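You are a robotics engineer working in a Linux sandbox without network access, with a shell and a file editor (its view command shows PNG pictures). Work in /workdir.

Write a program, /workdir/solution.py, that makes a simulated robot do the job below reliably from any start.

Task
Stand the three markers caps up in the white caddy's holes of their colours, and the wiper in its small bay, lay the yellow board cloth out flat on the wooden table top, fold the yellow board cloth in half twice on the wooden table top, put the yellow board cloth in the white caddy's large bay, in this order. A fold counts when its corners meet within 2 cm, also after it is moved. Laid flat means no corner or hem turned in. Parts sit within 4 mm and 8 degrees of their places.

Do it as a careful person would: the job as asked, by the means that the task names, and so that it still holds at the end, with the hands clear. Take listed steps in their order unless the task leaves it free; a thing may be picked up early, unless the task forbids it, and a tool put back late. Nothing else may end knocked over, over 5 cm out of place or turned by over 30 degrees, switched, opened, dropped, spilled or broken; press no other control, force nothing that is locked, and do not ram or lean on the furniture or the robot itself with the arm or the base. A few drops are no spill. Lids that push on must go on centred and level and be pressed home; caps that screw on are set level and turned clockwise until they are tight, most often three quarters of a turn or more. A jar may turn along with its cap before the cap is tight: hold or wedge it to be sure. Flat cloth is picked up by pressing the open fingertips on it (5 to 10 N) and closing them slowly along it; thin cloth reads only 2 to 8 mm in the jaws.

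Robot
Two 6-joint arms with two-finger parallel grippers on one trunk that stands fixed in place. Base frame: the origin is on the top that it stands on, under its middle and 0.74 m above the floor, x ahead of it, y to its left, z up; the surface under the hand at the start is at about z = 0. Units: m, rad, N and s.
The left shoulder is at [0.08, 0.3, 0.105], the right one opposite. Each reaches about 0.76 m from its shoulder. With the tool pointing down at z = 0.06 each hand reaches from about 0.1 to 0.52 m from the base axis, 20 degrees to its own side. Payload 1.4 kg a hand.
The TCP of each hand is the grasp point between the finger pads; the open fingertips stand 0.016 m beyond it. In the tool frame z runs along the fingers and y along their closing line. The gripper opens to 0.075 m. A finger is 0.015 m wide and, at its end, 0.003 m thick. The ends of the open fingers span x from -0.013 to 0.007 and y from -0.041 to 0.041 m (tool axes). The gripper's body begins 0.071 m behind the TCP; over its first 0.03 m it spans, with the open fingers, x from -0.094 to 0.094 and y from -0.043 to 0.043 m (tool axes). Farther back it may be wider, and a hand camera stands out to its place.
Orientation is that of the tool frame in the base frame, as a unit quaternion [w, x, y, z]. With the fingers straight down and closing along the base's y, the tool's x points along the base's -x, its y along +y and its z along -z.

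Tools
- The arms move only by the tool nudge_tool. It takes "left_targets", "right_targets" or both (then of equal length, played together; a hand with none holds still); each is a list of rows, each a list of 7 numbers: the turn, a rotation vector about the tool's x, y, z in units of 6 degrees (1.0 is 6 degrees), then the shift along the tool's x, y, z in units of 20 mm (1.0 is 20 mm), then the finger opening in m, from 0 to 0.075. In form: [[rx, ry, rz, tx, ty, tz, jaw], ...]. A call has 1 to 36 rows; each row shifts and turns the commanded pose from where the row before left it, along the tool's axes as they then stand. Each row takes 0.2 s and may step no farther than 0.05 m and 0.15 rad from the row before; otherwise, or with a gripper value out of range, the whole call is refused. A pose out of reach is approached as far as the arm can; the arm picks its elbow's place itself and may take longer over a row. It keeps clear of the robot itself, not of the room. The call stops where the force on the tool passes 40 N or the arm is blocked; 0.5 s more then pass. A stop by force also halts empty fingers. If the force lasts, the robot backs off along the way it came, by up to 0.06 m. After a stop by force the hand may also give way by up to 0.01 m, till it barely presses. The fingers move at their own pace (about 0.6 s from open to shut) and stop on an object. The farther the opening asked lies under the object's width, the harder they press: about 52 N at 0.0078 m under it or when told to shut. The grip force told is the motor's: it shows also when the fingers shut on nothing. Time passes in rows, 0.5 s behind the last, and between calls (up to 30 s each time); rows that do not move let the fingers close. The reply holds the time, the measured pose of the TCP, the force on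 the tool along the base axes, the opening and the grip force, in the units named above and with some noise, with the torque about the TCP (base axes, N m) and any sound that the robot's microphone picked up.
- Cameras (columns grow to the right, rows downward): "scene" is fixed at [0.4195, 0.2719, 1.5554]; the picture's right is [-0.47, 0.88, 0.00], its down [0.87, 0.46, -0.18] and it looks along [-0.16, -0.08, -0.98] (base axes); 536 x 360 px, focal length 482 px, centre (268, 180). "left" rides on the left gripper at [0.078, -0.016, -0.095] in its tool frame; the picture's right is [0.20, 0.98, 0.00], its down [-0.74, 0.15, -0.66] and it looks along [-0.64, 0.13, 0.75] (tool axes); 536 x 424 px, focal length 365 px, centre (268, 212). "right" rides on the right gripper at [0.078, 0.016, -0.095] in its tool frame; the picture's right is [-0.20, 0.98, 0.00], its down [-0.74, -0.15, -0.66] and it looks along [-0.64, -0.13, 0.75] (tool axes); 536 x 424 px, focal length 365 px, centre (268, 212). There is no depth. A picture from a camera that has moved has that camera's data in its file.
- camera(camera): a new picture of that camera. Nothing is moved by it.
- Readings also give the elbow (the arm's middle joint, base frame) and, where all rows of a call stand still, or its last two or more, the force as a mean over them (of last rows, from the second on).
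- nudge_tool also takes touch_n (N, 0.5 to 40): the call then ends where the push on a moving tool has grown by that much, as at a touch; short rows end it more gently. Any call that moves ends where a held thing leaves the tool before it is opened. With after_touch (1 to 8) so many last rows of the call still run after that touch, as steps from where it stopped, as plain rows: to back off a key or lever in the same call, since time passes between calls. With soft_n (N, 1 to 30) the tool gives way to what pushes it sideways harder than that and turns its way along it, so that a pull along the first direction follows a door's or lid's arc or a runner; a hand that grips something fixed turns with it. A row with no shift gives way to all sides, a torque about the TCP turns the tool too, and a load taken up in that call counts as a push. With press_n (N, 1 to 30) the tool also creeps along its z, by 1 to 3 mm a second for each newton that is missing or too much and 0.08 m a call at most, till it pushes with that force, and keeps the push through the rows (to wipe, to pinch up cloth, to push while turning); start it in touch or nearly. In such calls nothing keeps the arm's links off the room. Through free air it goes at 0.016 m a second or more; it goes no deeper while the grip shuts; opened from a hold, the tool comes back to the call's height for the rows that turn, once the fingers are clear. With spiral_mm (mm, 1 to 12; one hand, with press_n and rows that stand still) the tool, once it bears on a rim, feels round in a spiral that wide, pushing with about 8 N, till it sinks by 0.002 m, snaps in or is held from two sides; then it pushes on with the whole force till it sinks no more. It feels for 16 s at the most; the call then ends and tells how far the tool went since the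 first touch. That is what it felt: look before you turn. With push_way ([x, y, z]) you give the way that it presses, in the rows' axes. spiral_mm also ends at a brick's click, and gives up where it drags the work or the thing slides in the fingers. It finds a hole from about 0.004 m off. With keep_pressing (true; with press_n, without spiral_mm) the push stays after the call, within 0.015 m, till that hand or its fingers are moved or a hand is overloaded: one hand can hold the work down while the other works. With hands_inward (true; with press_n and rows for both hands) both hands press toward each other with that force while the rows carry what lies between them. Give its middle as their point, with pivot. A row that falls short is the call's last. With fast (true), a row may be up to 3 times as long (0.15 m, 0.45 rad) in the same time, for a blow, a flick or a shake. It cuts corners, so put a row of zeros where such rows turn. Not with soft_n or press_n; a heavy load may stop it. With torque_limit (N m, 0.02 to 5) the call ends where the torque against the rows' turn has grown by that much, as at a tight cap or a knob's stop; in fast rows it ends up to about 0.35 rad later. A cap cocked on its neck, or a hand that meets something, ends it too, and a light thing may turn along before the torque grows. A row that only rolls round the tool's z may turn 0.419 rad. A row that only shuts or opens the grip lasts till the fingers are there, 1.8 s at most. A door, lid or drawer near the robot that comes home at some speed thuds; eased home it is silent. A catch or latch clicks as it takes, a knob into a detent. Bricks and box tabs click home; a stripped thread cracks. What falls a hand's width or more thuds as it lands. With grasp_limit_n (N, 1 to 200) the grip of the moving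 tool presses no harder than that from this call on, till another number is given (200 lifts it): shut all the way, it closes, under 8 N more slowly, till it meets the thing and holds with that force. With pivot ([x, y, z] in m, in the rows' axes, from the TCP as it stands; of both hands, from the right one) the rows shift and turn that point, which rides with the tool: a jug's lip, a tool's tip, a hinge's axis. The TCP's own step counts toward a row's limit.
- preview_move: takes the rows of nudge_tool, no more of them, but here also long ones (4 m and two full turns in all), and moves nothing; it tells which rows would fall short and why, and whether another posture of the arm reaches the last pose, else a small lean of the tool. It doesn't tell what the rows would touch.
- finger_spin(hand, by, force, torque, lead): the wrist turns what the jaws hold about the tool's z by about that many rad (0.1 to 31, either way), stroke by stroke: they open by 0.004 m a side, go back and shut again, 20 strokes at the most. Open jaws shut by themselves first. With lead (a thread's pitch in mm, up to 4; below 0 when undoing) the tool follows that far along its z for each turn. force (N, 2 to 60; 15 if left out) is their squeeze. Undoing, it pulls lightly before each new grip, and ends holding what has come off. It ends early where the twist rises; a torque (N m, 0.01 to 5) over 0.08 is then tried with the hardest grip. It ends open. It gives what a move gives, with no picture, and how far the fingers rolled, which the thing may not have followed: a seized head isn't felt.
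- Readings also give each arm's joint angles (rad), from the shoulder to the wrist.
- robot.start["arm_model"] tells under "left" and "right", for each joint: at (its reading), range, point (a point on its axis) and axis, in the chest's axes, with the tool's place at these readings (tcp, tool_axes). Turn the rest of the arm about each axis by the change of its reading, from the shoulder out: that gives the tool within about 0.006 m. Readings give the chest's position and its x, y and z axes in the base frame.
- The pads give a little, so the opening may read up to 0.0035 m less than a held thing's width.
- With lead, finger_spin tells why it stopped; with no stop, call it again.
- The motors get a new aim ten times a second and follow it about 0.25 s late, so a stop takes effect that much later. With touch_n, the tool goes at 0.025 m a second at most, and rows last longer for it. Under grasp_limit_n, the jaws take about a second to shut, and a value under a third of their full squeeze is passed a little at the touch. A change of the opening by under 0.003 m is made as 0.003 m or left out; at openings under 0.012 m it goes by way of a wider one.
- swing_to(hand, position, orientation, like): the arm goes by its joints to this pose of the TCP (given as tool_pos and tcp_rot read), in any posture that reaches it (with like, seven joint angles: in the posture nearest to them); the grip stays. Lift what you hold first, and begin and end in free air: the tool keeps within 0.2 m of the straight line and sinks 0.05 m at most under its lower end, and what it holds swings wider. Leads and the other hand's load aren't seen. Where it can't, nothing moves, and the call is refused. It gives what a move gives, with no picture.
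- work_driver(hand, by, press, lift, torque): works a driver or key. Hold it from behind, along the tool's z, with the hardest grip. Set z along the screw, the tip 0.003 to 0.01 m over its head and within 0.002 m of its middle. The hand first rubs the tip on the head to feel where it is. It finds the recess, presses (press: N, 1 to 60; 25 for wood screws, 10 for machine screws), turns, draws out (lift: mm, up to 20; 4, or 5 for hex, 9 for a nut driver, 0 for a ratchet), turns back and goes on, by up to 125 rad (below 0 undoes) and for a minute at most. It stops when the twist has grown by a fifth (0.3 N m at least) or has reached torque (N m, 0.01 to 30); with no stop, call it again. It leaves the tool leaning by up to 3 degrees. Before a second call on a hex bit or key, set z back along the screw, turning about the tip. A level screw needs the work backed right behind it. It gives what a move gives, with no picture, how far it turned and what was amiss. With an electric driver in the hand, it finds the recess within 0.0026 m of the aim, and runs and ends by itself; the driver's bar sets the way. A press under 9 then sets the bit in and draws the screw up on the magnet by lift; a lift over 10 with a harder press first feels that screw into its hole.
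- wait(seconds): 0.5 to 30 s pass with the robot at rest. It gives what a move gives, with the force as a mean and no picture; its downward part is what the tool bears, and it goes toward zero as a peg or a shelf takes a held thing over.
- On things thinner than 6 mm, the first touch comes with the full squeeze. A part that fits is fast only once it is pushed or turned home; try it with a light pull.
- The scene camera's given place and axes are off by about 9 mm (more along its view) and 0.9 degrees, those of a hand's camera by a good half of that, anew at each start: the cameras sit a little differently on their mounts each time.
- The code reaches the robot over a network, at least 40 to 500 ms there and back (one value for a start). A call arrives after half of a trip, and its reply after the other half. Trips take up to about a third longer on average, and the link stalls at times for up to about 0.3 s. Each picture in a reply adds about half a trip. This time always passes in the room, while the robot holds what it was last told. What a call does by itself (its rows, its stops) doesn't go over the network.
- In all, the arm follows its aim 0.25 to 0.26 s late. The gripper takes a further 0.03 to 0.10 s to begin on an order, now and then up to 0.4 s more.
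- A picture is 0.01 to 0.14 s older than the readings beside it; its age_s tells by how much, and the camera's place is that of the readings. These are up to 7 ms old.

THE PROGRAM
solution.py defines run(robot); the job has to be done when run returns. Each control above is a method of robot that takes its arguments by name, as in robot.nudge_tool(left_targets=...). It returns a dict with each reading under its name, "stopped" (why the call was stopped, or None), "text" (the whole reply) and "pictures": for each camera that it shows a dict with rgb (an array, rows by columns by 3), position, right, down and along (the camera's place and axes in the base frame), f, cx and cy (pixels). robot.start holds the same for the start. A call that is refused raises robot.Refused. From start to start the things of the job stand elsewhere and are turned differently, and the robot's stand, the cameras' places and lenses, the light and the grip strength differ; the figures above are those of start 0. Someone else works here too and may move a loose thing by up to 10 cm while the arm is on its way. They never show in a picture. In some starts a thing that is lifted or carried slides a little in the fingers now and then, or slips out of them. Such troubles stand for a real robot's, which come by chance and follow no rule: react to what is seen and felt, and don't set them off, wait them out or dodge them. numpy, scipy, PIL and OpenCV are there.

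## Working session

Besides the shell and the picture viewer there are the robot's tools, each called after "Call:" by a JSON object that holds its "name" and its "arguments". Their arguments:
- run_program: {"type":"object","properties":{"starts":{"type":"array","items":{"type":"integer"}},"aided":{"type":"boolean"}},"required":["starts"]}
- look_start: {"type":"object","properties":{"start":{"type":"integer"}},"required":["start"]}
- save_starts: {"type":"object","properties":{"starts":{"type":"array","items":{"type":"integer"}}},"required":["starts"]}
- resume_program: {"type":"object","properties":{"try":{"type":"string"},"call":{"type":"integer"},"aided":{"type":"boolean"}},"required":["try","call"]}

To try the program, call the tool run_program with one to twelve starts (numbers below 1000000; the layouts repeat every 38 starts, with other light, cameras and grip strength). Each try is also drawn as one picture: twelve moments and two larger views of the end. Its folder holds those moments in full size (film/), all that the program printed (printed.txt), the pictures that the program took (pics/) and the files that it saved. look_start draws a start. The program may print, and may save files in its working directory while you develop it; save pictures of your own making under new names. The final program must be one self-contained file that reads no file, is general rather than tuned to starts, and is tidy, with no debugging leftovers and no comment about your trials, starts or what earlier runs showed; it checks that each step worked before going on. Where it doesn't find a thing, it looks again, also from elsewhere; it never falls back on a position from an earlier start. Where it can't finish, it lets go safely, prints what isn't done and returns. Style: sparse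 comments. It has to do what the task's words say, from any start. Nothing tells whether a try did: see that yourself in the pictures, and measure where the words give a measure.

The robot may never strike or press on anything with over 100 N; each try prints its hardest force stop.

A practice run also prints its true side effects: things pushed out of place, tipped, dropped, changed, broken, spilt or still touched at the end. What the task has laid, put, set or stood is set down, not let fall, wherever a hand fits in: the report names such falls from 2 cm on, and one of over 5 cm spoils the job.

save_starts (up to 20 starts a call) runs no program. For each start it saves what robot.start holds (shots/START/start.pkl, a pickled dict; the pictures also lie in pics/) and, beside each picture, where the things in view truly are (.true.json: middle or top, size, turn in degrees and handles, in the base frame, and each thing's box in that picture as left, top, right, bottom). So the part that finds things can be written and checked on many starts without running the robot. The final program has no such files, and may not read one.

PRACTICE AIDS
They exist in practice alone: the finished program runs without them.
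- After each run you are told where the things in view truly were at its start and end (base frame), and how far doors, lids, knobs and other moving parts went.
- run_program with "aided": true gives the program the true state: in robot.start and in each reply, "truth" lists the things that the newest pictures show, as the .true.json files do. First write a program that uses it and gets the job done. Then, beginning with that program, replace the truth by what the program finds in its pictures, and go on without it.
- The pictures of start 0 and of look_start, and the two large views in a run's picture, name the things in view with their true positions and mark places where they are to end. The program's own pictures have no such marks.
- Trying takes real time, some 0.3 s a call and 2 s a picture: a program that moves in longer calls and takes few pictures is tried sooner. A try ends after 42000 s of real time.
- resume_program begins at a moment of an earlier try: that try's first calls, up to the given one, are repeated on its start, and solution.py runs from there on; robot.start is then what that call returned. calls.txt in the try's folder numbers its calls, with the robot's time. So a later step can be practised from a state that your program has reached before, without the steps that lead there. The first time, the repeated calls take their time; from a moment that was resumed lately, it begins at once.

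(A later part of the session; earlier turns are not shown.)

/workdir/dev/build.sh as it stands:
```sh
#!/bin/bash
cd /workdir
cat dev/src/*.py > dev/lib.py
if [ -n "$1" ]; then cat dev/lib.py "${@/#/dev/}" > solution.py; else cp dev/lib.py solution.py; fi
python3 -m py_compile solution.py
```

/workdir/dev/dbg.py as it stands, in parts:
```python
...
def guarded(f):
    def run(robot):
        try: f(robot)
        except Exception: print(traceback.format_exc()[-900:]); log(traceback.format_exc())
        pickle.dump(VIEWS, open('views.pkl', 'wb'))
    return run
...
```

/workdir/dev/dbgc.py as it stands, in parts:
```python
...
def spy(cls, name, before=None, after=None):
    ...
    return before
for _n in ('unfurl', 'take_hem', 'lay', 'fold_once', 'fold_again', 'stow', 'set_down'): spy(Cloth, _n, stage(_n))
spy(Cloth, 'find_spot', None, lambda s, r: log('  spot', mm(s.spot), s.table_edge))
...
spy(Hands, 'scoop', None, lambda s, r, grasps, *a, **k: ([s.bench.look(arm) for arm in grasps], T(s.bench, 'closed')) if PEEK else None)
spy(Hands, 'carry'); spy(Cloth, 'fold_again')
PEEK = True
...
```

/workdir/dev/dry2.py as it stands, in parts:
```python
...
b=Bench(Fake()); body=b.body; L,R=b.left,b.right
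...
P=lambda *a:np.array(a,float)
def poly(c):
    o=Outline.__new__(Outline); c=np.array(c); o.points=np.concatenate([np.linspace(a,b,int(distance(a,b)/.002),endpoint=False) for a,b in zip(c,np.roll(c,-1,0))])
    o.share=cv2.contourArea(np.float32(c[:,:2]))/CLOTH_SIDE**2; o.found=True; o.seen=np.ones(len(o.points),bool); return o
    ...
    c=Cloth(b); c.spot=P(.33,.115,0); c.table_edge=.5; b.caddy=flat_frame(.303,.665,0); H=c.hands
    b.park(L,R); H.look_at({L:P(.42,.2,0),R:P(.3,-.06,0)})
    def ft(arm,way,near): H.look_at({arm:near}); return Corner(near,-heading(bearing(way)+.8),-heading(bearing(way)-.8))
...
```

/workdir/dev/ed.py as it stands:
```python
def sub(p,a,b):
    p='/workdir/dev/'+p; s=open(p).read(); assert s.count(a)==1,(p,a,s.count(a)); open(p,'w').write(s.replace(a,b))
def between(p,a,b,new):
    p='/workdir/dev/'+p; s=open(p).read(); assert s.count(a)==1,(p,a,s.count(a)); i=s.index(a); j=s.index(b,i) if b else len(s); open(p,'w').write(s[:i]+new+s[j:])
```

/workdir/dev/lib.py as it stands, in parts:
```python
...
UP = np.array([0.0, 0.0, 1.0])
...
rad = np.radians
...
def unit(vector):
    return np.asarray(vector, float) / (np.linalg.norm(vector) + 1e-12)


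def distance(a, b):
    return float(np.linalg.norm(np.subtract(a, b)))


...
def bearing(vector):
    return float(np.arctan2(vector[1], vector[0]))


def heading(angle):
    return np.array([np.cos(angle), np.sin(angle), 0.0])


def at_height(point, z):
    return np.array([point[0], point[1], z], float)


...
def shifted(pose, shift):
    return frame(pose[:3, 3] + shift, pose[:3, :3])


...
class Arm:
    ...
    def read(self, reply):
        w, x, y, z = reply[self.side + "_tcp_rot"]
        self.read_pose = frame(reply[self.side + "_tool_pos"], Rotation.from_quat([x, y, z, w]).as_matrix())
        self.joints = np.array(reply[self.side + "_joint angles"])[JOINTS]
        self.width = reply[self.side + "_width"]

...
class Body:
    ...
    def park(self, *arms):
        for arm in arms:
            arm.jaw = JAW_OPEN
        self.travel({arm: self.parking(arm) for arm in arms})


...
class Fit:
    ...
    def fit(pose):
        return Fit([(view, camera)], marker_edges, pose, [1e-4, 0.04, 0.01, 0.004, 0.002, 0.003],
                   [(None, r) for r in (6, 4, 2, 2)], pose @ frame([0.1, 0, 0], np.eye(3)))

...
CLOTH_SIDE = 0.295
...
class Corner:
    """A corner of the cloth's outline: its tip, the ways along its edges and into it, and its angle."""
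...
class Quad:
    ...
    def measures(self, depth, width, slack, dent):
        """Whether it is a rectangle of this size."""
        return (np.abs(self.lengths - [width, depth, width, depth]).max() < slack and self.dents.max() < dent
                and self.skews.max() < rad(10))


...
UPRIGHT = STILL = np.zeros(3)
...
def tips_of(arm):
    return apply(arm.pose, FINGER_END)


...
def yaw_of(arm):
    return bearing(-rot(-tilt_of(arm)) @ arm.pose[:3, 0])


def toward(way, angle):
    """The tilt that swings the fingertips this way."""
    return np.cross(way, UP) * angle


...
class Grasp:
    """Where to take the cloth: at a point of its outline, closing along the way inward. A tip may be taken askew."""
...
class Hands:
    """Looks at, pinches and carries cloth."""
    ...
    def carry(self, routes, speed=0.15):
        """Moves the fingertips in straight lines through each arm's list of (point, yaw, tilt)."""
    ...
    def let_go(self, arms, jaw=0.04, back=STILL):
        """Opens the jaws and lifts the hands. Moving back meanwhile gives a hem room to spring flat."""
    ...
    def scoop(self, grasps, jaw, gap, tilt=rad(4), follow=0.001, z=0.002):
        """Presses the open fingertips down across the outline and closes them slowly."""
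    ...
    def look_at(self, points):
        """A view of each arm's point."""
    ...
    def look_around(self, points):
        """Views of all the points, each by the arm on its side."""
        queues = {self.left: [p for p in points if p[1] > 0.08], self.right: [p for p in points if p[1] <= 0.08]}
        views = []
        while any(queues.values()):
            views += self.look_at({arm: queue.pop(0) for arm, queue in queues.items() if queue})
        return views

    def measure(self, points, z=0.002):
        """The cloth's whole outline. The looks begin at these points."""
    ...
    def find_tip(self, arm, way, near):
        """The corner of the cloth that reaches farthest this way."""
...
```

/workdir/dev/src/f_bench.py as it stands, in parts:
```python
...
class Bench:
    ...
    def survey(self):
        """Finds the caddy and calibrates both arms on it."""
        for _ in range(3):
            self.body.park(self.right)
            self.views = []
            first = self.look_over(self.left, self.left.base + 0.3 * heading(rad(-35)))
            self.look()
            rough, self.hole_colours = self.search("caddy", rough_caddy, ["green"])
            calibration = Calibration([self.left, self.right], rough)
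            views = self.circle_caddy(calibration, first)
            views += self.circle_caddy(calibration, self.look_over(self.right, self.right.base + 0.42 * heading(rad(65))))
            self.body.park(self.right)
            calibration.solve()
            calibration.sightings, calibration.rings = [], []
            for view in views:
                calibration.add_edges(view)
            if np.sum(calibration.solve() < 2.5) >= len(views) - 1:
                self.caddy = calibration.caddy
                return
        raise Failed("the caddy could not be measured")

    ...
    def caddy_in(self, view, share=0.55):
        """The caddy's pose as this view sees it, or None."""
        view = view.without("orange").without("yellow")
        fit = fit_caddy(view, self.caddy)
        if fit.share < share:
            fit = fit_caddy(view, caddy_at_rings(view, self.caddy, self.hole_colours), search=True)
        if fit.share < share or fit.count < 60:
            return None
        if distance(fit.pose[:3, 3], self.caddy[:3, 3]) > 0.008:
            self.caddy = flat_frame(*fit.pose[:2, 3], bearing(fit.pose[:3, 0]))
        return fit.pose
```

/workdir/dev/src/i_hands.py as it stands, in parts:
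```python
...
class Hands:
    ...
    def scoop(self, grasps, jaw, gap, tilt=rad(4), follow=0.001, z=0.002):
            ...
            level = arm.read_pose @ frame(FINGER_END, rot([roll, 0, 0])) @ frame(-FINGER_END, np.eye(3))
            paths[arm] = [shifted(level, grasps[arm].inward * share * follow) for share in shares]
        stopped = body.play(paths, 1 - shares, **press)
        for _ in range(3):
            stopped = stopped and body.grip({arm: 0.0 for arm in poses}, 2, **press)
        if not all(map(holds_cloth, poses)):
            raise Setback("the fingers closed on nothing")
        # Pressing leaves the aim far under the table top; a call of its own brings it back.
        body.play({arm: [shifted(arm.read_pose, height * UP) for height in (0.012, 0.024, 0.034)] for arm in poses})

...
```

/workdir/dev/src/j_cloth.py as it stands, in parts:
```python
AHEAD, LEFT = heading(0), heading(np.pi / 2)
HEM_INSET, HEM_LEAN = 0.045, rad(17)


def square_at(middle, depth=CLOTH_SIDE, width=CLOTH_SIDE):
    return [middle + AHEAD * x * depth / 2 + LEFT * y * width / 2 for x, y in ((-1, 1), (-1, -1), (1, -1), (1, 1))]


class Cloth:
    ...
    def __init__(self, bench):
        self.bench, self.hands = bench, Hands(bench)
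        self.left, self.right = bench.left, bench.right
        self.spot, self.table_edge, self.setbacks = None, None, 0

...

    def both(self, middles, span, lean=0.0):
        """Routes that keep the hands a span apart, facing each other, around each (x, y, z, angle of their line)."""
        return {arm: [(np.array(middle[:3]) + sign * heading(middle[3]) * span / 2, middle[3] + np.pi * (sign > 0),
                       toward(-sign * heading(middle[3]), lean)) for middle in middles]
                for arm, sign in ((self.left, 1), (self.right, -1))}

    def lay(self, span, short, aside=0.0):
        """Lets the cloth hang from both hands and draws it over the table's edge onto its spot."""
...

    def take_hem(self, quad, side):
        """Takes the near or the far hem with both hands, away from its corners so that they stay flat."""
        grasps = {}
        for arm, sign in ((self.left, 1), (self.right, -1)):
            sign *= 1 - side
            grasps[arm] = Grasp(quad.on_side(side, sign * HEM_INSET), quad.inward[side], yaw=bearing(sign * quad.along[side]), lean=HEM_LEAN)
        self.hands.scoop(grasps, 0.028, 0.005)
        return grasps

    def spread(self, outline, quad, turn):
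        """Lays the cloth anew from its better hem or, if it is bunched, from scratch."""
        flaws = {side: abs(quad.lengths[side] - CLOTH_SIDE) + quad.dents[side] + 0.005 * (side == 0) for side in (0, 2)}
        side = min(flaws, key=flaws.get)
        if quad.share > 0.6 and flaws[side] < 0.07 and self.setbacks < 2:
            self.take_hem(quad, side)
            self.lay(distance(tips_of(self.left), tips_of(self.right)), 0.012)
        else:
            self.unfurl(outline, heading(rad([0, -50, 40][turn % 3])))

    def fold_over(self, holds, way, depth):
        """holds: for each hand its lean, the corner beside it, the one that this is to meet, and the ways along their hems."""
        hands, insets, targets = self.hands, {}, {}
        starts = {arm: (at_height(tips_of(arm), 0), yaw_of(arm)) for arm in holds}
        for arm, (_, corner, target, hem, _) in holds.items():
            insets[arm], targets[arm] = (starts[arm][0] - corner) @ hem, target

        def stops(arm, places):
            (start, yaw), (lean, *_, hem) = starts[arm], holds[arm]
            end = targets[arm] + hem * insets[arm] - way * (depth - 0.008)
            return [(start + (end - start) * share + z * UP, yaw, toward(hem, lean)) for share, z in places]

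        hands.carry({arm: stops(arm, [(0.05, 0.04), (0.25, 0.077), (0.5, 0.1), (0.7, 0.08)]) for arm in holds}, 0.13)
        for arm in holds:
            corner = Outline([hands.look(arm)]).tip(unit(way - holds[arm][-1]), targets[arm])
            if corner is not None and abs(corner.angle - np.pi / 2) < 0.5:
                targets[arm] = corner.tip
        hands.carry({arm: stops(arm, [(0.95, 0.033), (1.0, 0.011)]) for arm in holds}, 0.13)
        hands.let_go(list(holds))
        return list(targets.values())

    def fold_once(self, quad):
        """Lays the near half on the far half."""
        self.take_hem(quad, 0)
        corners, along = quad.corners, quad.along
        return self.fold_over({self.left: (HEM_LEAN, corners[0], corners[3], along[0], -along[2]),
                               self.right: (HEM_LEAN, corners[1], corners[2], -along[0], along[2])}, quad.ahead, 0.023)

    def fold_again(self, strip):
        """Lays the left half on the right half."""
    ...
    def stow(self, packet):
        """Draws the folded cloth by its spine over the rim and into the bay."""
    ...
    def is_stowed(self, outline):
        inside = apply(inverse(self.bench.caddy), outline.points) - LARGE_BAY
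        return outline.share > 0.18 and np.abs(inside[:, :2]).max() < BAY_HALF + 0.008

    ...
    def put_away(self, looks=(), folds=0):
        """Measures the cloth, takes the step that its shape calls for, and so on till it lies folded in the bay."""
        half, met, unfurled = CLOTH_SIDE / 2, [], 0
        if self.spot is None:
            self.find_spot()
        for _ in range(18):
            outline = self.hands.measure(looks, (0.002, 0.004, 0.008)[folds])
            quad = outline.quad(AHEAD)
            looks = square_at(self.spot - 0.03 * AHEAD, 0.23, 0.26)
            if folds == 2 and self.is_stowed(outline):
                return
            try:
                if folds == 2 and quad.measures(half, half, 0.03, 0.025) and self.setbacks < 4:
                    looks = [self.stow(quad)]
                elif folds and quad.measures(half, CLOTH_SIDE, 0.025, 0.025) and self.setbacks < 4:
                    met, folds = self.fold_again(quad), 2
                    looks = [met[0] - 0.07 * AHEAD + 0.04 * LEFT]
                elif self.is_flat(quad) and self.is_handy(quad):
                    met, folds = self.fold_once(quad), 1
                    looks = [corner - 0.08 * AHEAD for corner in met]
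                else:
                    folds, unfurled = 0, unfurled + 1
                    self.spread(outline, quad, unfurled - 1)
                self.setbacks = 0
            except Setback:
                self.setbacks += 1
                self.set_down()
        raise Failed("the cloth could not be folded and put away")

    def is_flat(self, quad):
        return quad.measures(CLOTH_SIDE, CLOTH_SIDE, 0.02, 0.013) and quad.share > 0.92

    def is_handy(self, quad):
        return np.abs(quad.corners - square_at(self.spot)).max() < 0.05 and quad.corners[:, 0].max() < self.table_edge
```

View /workdir/view/a.png

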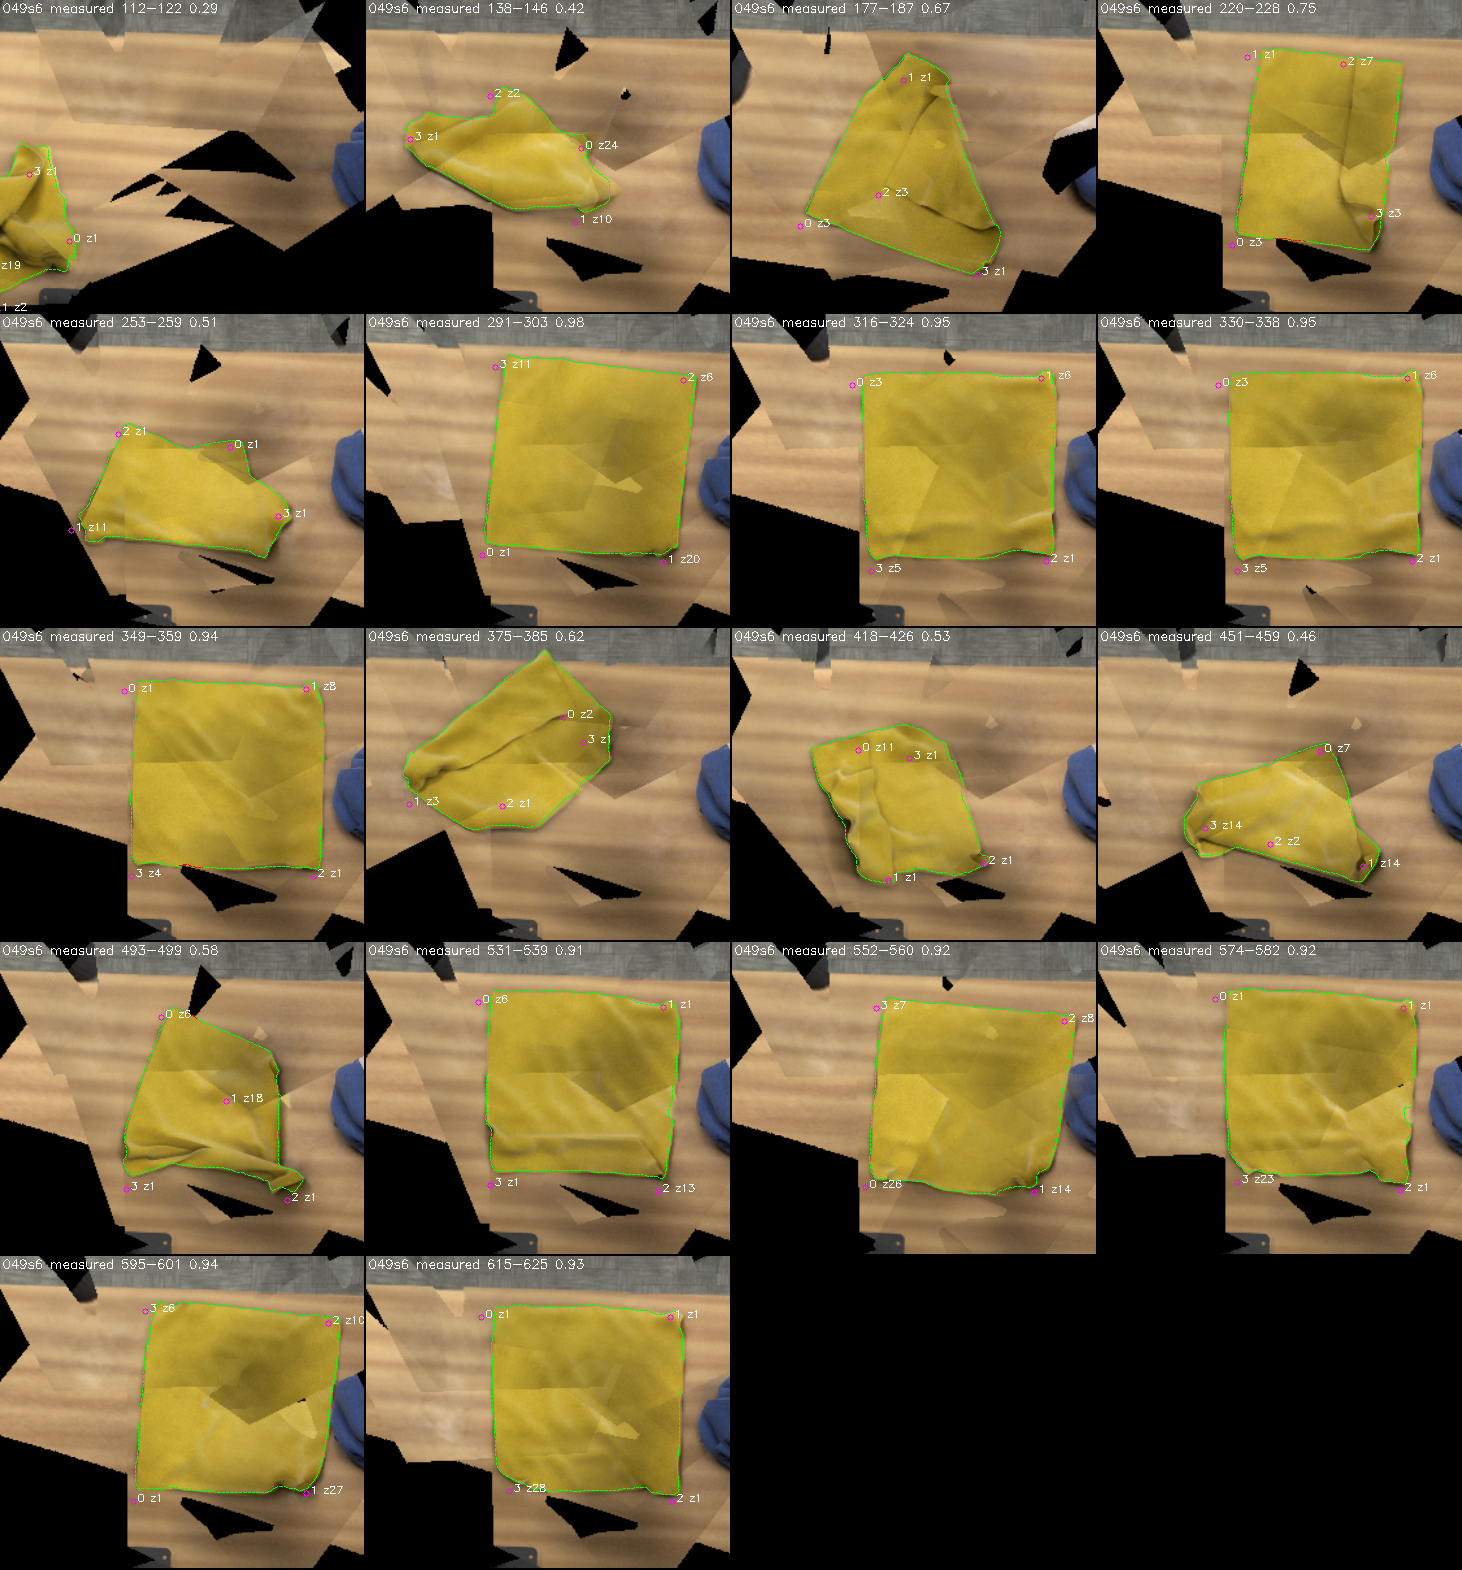

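```bash
cd /workdir; grep -n "without" dev/src/*.py; grep -n "park" dev/src/j_cloth.py; grep -n "caddy_in" dev/src/*.py
```

```text
dev/src/c_vision.py:54:    def without(self, colour):
dev/src/f_bench.py:94:        view = view.without("orange").without("yellow")
48:        self.bench.body.park(right)
117:        self.bench.body.park(self.right)
dev/src/f_bench.py:92:    def caddy_in(self, view, share=0.55):
dev/src/g_parts.py:113:            fit, caddy = held_marker(view, colour, held), bench.caddy_in(view)
dev/src/g_parts.py:186:            caddy = bench.caddy_in(view, 0.5)
dev/src/g_parts.py:203:            caddy = self.bench.caddy_in(view, 0.45)
```

```bash
cd /workdir; cat > /tmp/e2.py <<'EOF'
import sys; sys.path.insert(0,'/workdir/dev')
from ed import *
sub('src/f_bench.py','def caddy_in(self, view, share=0.55):','def caddy_in(self, view):')
sub('src/f_bench.py','''        if fit.share < share:
''','''        if fit.share < 0.5:
''')
sub('src/f_bench.py','if fit.share < share or fit.count < 60:','if fit.share < 0.5 or fit.count < 40:')
sub('src/g_parts.py','bench.caddy_in(view, 0.5)','bench.caddy_in(view)')
sub('src/g_parts.py','bench.caddy_in(view, 0.45)','bench.caddy_in(view)')
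between('src/j_cloth.py','    def both(self, middles','    def take_hem(','''    def lay(self, span, turning, aside=0.0):
        """Lets the cloth hang from both hands and draws it over the table's edge onto its spot."""
        hands, left, right, (x, y, _) = self.hands, self.left, self.right, self.spot + aside * LEFT
        start, line = (tips_of(left) + tips_of(right)) / 2, bearing(tips_of(left) - tips_of(right))
        yaws = {arm: yaw_of(arm) + (np.pi / 2 - line) * (arm in turning) for arm in (left, right)}
        out, near = self.table_edge + 0.055, x - CLOTH_SIDE / 2 + 0.012

        def abreast(*middles):
            return {arm: [(middle + sign * LEFT * span / 2, yaws[arm], toward(-sign * LEFT, HEM_LEAN)) for middle in middles]
                    for arm, sign in ((left, 1), (right, -1))}

        halfway = heading((line + np.pi / 2) / 2) * span / 2
        lifts = {arm: [(at_height(start + sign * halfway, 0.16), yaw_of(arm), toward(-sign * unit(halfway), HEM_LEAN))]
                 for arm, sign in ((left, 1), (right, -1))}
        hands.carry({arm: lifts[arm] + route for arm, route in abreast((0.42, y, 0.34), (out, y, 0.34)).items()}, 0.2)
        hands.carry(abreast((out, y, 0.17), (near + 0.03, y, 0.025), (near, y, 0.012)), 0.2)
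        hands.let_go([left, right], 0.03, -0.012 * AHEAD)

    def trail(self):
        """Lets the cloth hang from the left hand and trails it across the table. Returns the corner that it ends in."""
        hands, arm, (x, y, _) = self.hands, self.left, self.spot - 0.04 * AHEAD
        for yaw in rad([-30, -120, 40]):
            hands.carry({arm: [(at_height(tips_of(arm), 0.25), yaw_of(arm), UPRIGHT), ((x, y - 0.15, 0.48), yaw, UPRIGHT)]}, 0.22)
            hands.carry({arm: [((x, y + 0.28, 0.04), 0.3, UPRIGHT), ((x, y + 0.31, 0.03), 0.3, UPRIGHT)]}, 0.22)
            corner = hands.find_tip(self.right, -LEFT, np.array([x, y - 0.03, 0]))
            if corner.angle < rad(105):
                break
            self.body.park(self.right)
        return corner

    def unfurl(self, outline, way):
        """Hung from any point, the cloth ends in a corner; hung from both of them, in a corner next to that one."""
        hands, left, right, (x, y, _) = self.hands, self.left, self.right, self.spot
        self.body.park(right)
        index = int(np.argmax(outline.points @ way))
        first = outline.corner(index + 40 * (outline.share > 0.45) - len(outline.points))
        inward = first.inward if first.angle < rad(130) else unit(outline.points.mean(0) - first.tip)
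        hands.scoop({left: Grasp(first.tip, inward, is_tip=outline.share <= 0.45)}, 0.042, 0.008)
        second = self.trail()
        hands.scoop({right: Grasp(second.tip, second.inward, is_tip=True)}, 0.026, 0.006)
        reach = heading(rad(80)) * (distance(tips_of(left)[:2], tips_of(right)[:2]) + 0.005) / 2
        for middles in ([(x - 0.02, y + 0.12, 0.12), (x + 0.05, y + 0.08, 0.31), (x + 0.13, y + 0.06, 0.31)],
                        [(x + 0.13, y + 0.06, 0.26), (x - 0.11, y + 0.08, 0.03)]):
            hands.carry({left: [(middle + reach, 0.3, UPRIGHT) for middle in middles],
                         right: [(middle - reach, 0.0, toward(heading(1.2), rad(25))) for middle in middles]}, 0.2)
        hands.let_go([left])
        third = hands.find_tip(left, np.cross(unit(reach), UP), np.array([x + 0.1, y + 0.03, 0]))
        hem = max(third.edges, key=lambda edge: edge @ (tips_of(right) - third.tip))
        hands.scoop({left: Grasp(third.tip + 0.03 * hem, unit(third.inward - hem * (third.inward @ hem)))}, 0.028, 0.005)
        self.lay(min(distance(tips_of(left), tips_of(right)) + 0.01, CLOTH_SIDE - 0.04), [left], 0.01)

''')
between('src/j_cloth.py','    def spread(self','    def fold_over(','''    def spread(self, outline, quad, turn):
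        """Lays the cloth anew from its better hem or, if it is bunched, from scratch."""
        flaws = {side: abs(quad.lengths[side] - CLOTH_SIDE) + quad.dents[side] + 0.005 * (side == 0) for side in (0, 2)}
        side = sorted(flaws, key=flaws.get)[self.setbacks // 2 % 2]
        if quad.share > 0.6 and flaws[side] < 0.07 and self.setbacks < 4:
            self.take_hem(quad, side)
            self.lay(distance(tips_of(self.left), tips_of(self.right)), [self.left, self.right])
        else:
            self.unfurl(outline, heading(rad([0, -50, 40][turn % 3])))

''')
sub('src/j_cloth.py','self.bench.body.park(self.right)','self.body.park(self.right)')
sub('src/j_cloth.py','self.bench, self.hands = bench, Hands(bench)','self.bench, self.body, self.hands = bench, bench.body, Hands(bench)')
between('src/j_cloth.py','        for _ in range(18):','                if folds == 2 and quad.measures(half','''        for _ in range(PASSES):
            try:
                outline = self.hands.measure(looks, (0.002, 0.004, 0.008)[folds])
                quad = outline.quad(AHEAD)
                looks = square_at(self.spot - 0.03 * AHEAD, 0.23, 0.26)
                if folds == 2 and self.is_stowed(outline):
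                    return
''')
sub('src/j_cloth.py','HEM_INSET, HEM_LEAN = 0.045, rad(17)\n','HEM_INSET, HEM_LEAN = 0.045, rad(17)\nPASSES = 24\n')
sub('src/j_cloth.py','quad.measures(CLOTH_SIDE, CLOTH_SIDE, 0.02, 0.013) and quad.share > 0.92','quad.measures(CLOTH_SIDE, CLOTH_SIDE, 0.02, 0.016) and quad.share > 0.92')
sub('src/j_cloth.py','.max() < 0.05 and quad.corners[:, 0].max() < self.table_edge','.max() < 0.055 and quad.corners[:, 0].max() < self.table_edge + 0.005')
sub('dbgc.py',"for _n in ('unfurl', 'take_hem',","for _n in ('unfurl', 'trail', 'take_hem',")
sub('dbgc.py',"spy(Hands, 'carry');","spy(Hands, 'carry', None, lambda s, r, routes, *a: S(s.bench, 'high') if PEEK and max(tips_of(arm)[2] for arm in routes) > 0.25 else None);")
s=open('/workdir/dev/dry2.py').read()
s=s[:s.index("    b.park(L,R)")]+'''    body.park(L,R); H.look_at({L:P(.42,.2,0),R:P(.3,-.06,0)})
    def ft(arm,way,near):
        H.look_at({arm:near})
        if arm is L: return Corner(near,heading(rad(211)),heading(rad(121)))
        return Corner(near,-heading(bearing(way)+.8),-heading(bearing(way)-.8))
    H.find_tip=ft
    print('unfurl'); c.unfurl(poly([P(.315,.405,0),P(.2,.53,0),P(.08,.46,0),P(.19,.33,0)]),AHEAD)
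    print('measure'); H.look_around(square_at(c.spot-.03*AHEAD,.23,.26)); q=poly(square_at(c.spot)).quad(AHEAD)
    print('relay'); c.take_hem(q,2); c.lay(distance(tips_of(L),tips_of(R)),[L,R])
    print('fold1'); c.fold_once(q); s=poly(square_at(c.spot+AHEAD*.074,.148)).quad(AHEAD); print('fold2'); c.fold_again(s)
    print('stow'); c.stow(poly(square_at(c.spot+AHEAD*.074-LEFT*.074,.148,.148)).quad(AHEAD))
'''
open('/workdir/dev/dry2.py','w').write(s)
EOF
python3 /tmp/e2.py; dev/build.sh; python3 dev/dry2.py 2>&1 | sed 's/, /,/g' | cut -c1-170
```

```text
  rows 8 gap 0.562 self 0.093 ('l',[201,441,123],[-44,-16,114,70,89,0],11) ('r',[259,-282,123],[4,-16,114,70,89,0],11)
  rows 10 gap 0.228 self 0.097 ('l',[393,201,108],[16,27,69,82,89,0],0) ('r',[278,-75,108],[45,19,81,78,89,0],0)
unfurl
  rows 7 gap 0.248 self 0.093 ('r',[259,-282,123],[4,-16,114,70,89,0],11)
  rows 16 gap 0.498 self 0.143 ('l',[302,406,29],[-30,10,111,60,92,51],3)
  rows 4 gap 0.594 self 0.210 ('l',[302,406,-1],[-30,12,116,53,92,51],4)
  rows 2 gap 0.595 self 0.212 ('l',[302,406,-1],[-30,12,116,53,92,51],4)
  rows 6 gap 0.595 self 0.212 ('l',[301,406,-1],[-30,12,116,53,92,51],4)
  rows 3 gap 0.594 self 0.209 ('l',[301,406,32],[-30,9,111,61,92,51],4)
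  rows 23 gap 0.297 self 0.195 ('l',[290,-34,479],[50,5,37,61,85,24],75)
  rows 16 gap 0.307 self 0.110 ('l',[289,424,29],[-26,10,111,58,89,-9],0)
  rows 10 gap 0.280 self 0.103 ('r',[265,53,108],[59,38,52,83,90,0],6)
  rows 11 gap 0.254 self 0.149 ('r',[289,91,28],[53,47,56,72,87,53],4)
  rows 4 gap 0.253 self 0.255 ('r',[289,91,-2],[53,47,62,66,87,53],3)
  rows 2 gap 0.254 self 0.266 ('r',[289,91,-2],[53,47,62,66,87,53],3)
  rows 6 gap 0.253 self 0.266 ('r',[289,92,-2],[53,47,62,66,87,53],4)
  rows 3 gap 0.253 self 0.251 ('r',[289,92,31],[53,47,55,73,87,53],4)
  rows 12 gap 0.260 self 0.132 ('l',[489,340,309],[-7,20,37,78,88,10],42) ('r',[430,9,309],[29,28,34,72,70,34],48)
  rows 11 gap 0.312 self 0.084 ('l',[249,360,29],[-17,-2,125,57,89,0],0) ('r',[190,29,29],[59,2,124,28,86,60],25)
  rows 1 gap 0.312 self 0.084 ('l',[249,360,29],[-17,-2,125,57,89,0],0)
  rows 3 gap 0.312 self 0.086 ('l',[249,360,79],[-17,-5,116,69,89,0],0)
  rows 8 gap 0.219 self 0.094 ('l',[397,151,108],[23,30,66,80,90,0],3)
  rows 10 gap 0.132 self 0.149 ('l',[399,137,28],[21,34,78,70,92,52],4)
  rows 4 gap 0.149 self 0.250 ('l',[399,137,-2],[21,35,82,64,92,52],4)
  rows 2 gap 0.159 self 0.259 ('l',[399,137,-2],[21,35,82,64,92,52],4)
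  rows 6 gap 0.159 self 0.259 ('l',[399,138,-2],[21,35,83,64,92,52],4)
  rows 3 gap 0.146 self 0.247 ('l',[399,138,31],[21,34,77,71,92,52],3)
  rows 17 gap 0.150 self 0.182 ('l',[554,247,339],[-8,27,36,72,62,88],49) ('r',[554,2,339],[22,39,22,52,67,28],67)
  rows 16 gap 0.225 self 0.120 ('l',[194,247,11],[-17,-20,149,56,73,62],16) ('r',[194,2,11],[53,9,119,37,80,55],17)
  rows 4 gap 0.226 self 0.109 ('l',[182,247,11],[-19,-23,150,58,73,60],17) ('r',[182,2,11],[55,7,121,36,80,56],17)
  rows 3 gap 0.227 self 0.104 ('l',[170,247,61],[-20,-30,142,73,74,55],17) ('r',[170,2,61],[57,2,115,47,81,58],17)
measure
  rows 26 gap 0.153 self 0.050 ('l',[254,240,108],[29,-12,115,76,89,-69],0) ('r',[170,-36,109],[67,13,89,76,89,0],0)
  rows 13 gap 0.144 self 0.136 ('l',[388,243,108],[9,24,74,80,89,0],0) ('r',[381,-35,108],[39,40,48,84,90,0],6)
relay
  rows 15 gap 0.205 self 0.144 ('l',[468,217,29],[9,36,72,71,72,-79],17) ('r',[468,12,28],[34,64,23,82,70,-53],21)
  rows 4 gap 0.205 self 0.251 ('l',[468,217,-2],[9,38,77,64,72,-79],17) ('r',[468,12,-2],[34,60,38,71,70,-53],21)
  rows 2 gap 0.205 self 0.272 ('l',[468,217,-2],[9,38,77,64,72,-79],17) ('r',[468,12,-2],[34,60,38,71,70,-53],21)
  rows 6 gap 0.205 self 0.272 ('l',[467,217,-2],[10,37,78,64,72,-79],17) ('r',[467,12,-2],[34,59,39,71,70,-52],21)
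  rows 3 gap 0.205 self 0.242 ('l',[467,217,31],[10,36,72,71,72,-79],17) ('r',[467,12,31],[34,64,23,83,70,-52],21)
  rows 13 gap 0.207 self 0.237 ('l',[554,217,339],[8,26,31,74,72,-80],50) ('r',[554,12,339],[31,31,37,47,74,-56],65)
  rows 16 gap 0.169 self 0.124 ('l',[194,217,11],[28,-27,146,52,75,-59],17) ('r',[194,12,11],[66,12,112,39,83,-22],17)
  rows 4 gap 0.168 self 0.113 ('l',[182,217,11],[31,-30,147,53,75,-57],17) ('r',[182,12,11],[67,11,113,38,83,-20],17)
  rows 3 gap 0.166 self 0.099 ('l',[170,217,61],[33,-34,138,66,75,-54],17) ('r',[170,12,61],[69,7,106,49,84,-18],17)
fold1
  rows 5 gap 0.166 self 0.103 ('l',[191,217,28],[32,-33,145,55,77,-57],17) ('r',[191,12,28],[68,9,112,40,87,-21],17)
  rows 4 gap 0.167 self 0.116 ('l',[191,217,-1],[32,-31,151,47,77,-57],17) ('r',[191,12,-2],[68,12,116,33,87,-21],17)
  rows 2 gap 0.167 self 0.122 ('l',[191,217,-1],[32,-31,151,47,77,-57],17) ('r',[191,12,-2],[68,12,116,33,87,-21],17)
  rows 6 gap 0.167 self 0.122 ('l',[192,217,-1],[31,-31,151,47,77,-57],17) ('r',[192,12,-2],[68,12,116,33,87,-21],17)
  rows 3 gap 0.167 self 0.115 ('l',[192,217,32],[31,-33,144,56,77,-57],17) ('r',[192,12,31],[68,9,111,41,87,-21],17)
  rows 10 gap 0.170 self 0.127 ('l',[381,217,79],[13,11,97,67,73,-77],17) ('r',[381,12,79],[43,36,62,69,77,-45],17)
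  rows 6 gap 0.187 self 0.254 ('l',[462,217,10],[10,31,84,60,73,-79],17) ('r',[462,12,10],[37,56,43,70,76,-52],17)
  rows 1 gap 0.191 self 0.271 ('l',[462,217,10],[10,31,84,60,73,-79],17) ('r',[462,12,10],[37,56,43,70,76,-52],17)
  rows 3 gap 0.191 self 0.253 ('l',[462,217,60],[10,30,75,70,73,-79],17) ('r',[462,12,60],[37,54,34,77,76,-52],18)
fold2
  rows 14 gap 0.201 self 0.093 ('r',[259,-282,123],[4,-16,114,70,89,0],11)
  rows 16 gap 0.522 self 0.147 ('l',[409,248,29],[5,29,85,64,86,5],3)
  rows 4 gap 0.543 self 0.183 ('l',[409,248,-1],[5,31,89,58,86,5],3)
  rows 2 gap 0.544 self 0.192 ('l',[409,248,-1],[5,31,89,58,86,5],3)
  rows 6 gap 0.543 self 0.192 ('l',[409,247,-1],[5,31,89,58,86,5],4)
  rows 3 gap 0.542 self 0.180 ('l',[409,247,32],[5,29,84,65,86,5],4)
Traceback (most recent call last):
  File "/workdir/dev/dry2.py",line 43,in <module>
    print('fold1'); c.fold_once(q); s=poly(square_at(c.spot+AHEAD*.074,.148)).quad(AHEAD); print('fold2'); c.fold_again(s)
                                                                                                           ~~~~~~~~~~~~^^^
  File "/workdir/dev/lib.py",line 1658,in fold_again
    raise Setback("only one layer was caught")
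lib.Setback: only one layer was caught
```

```bash
cd /workdir; python3 - <<'EOF'
import sys; sys.path.insert(0,'/workdir/dev')
from ed import *
sub('src/i_hands.py','[shifted(arm.read_pose, height * UP) for height in (0.012, 0.024, 0.034)] for arm in poses})','[shifted(arm.read_pose, height * (UP + 0.3 * grasps[arm].inward)) for height in (0.012, 0.024, 0.034)]\n                   for arm in poses})')
EOF
cat > dev/exp_all.py <<'EOF'
PASSES = 8
run = guarded(run)
EOF
dev/build.sh dbg.py dbgc.py exp_all.py; df -h /workdir | tail -1; du -sh runs
```

```text
/dev/vda        252G  3.0G   79G   4% /
1.1G	runs
```

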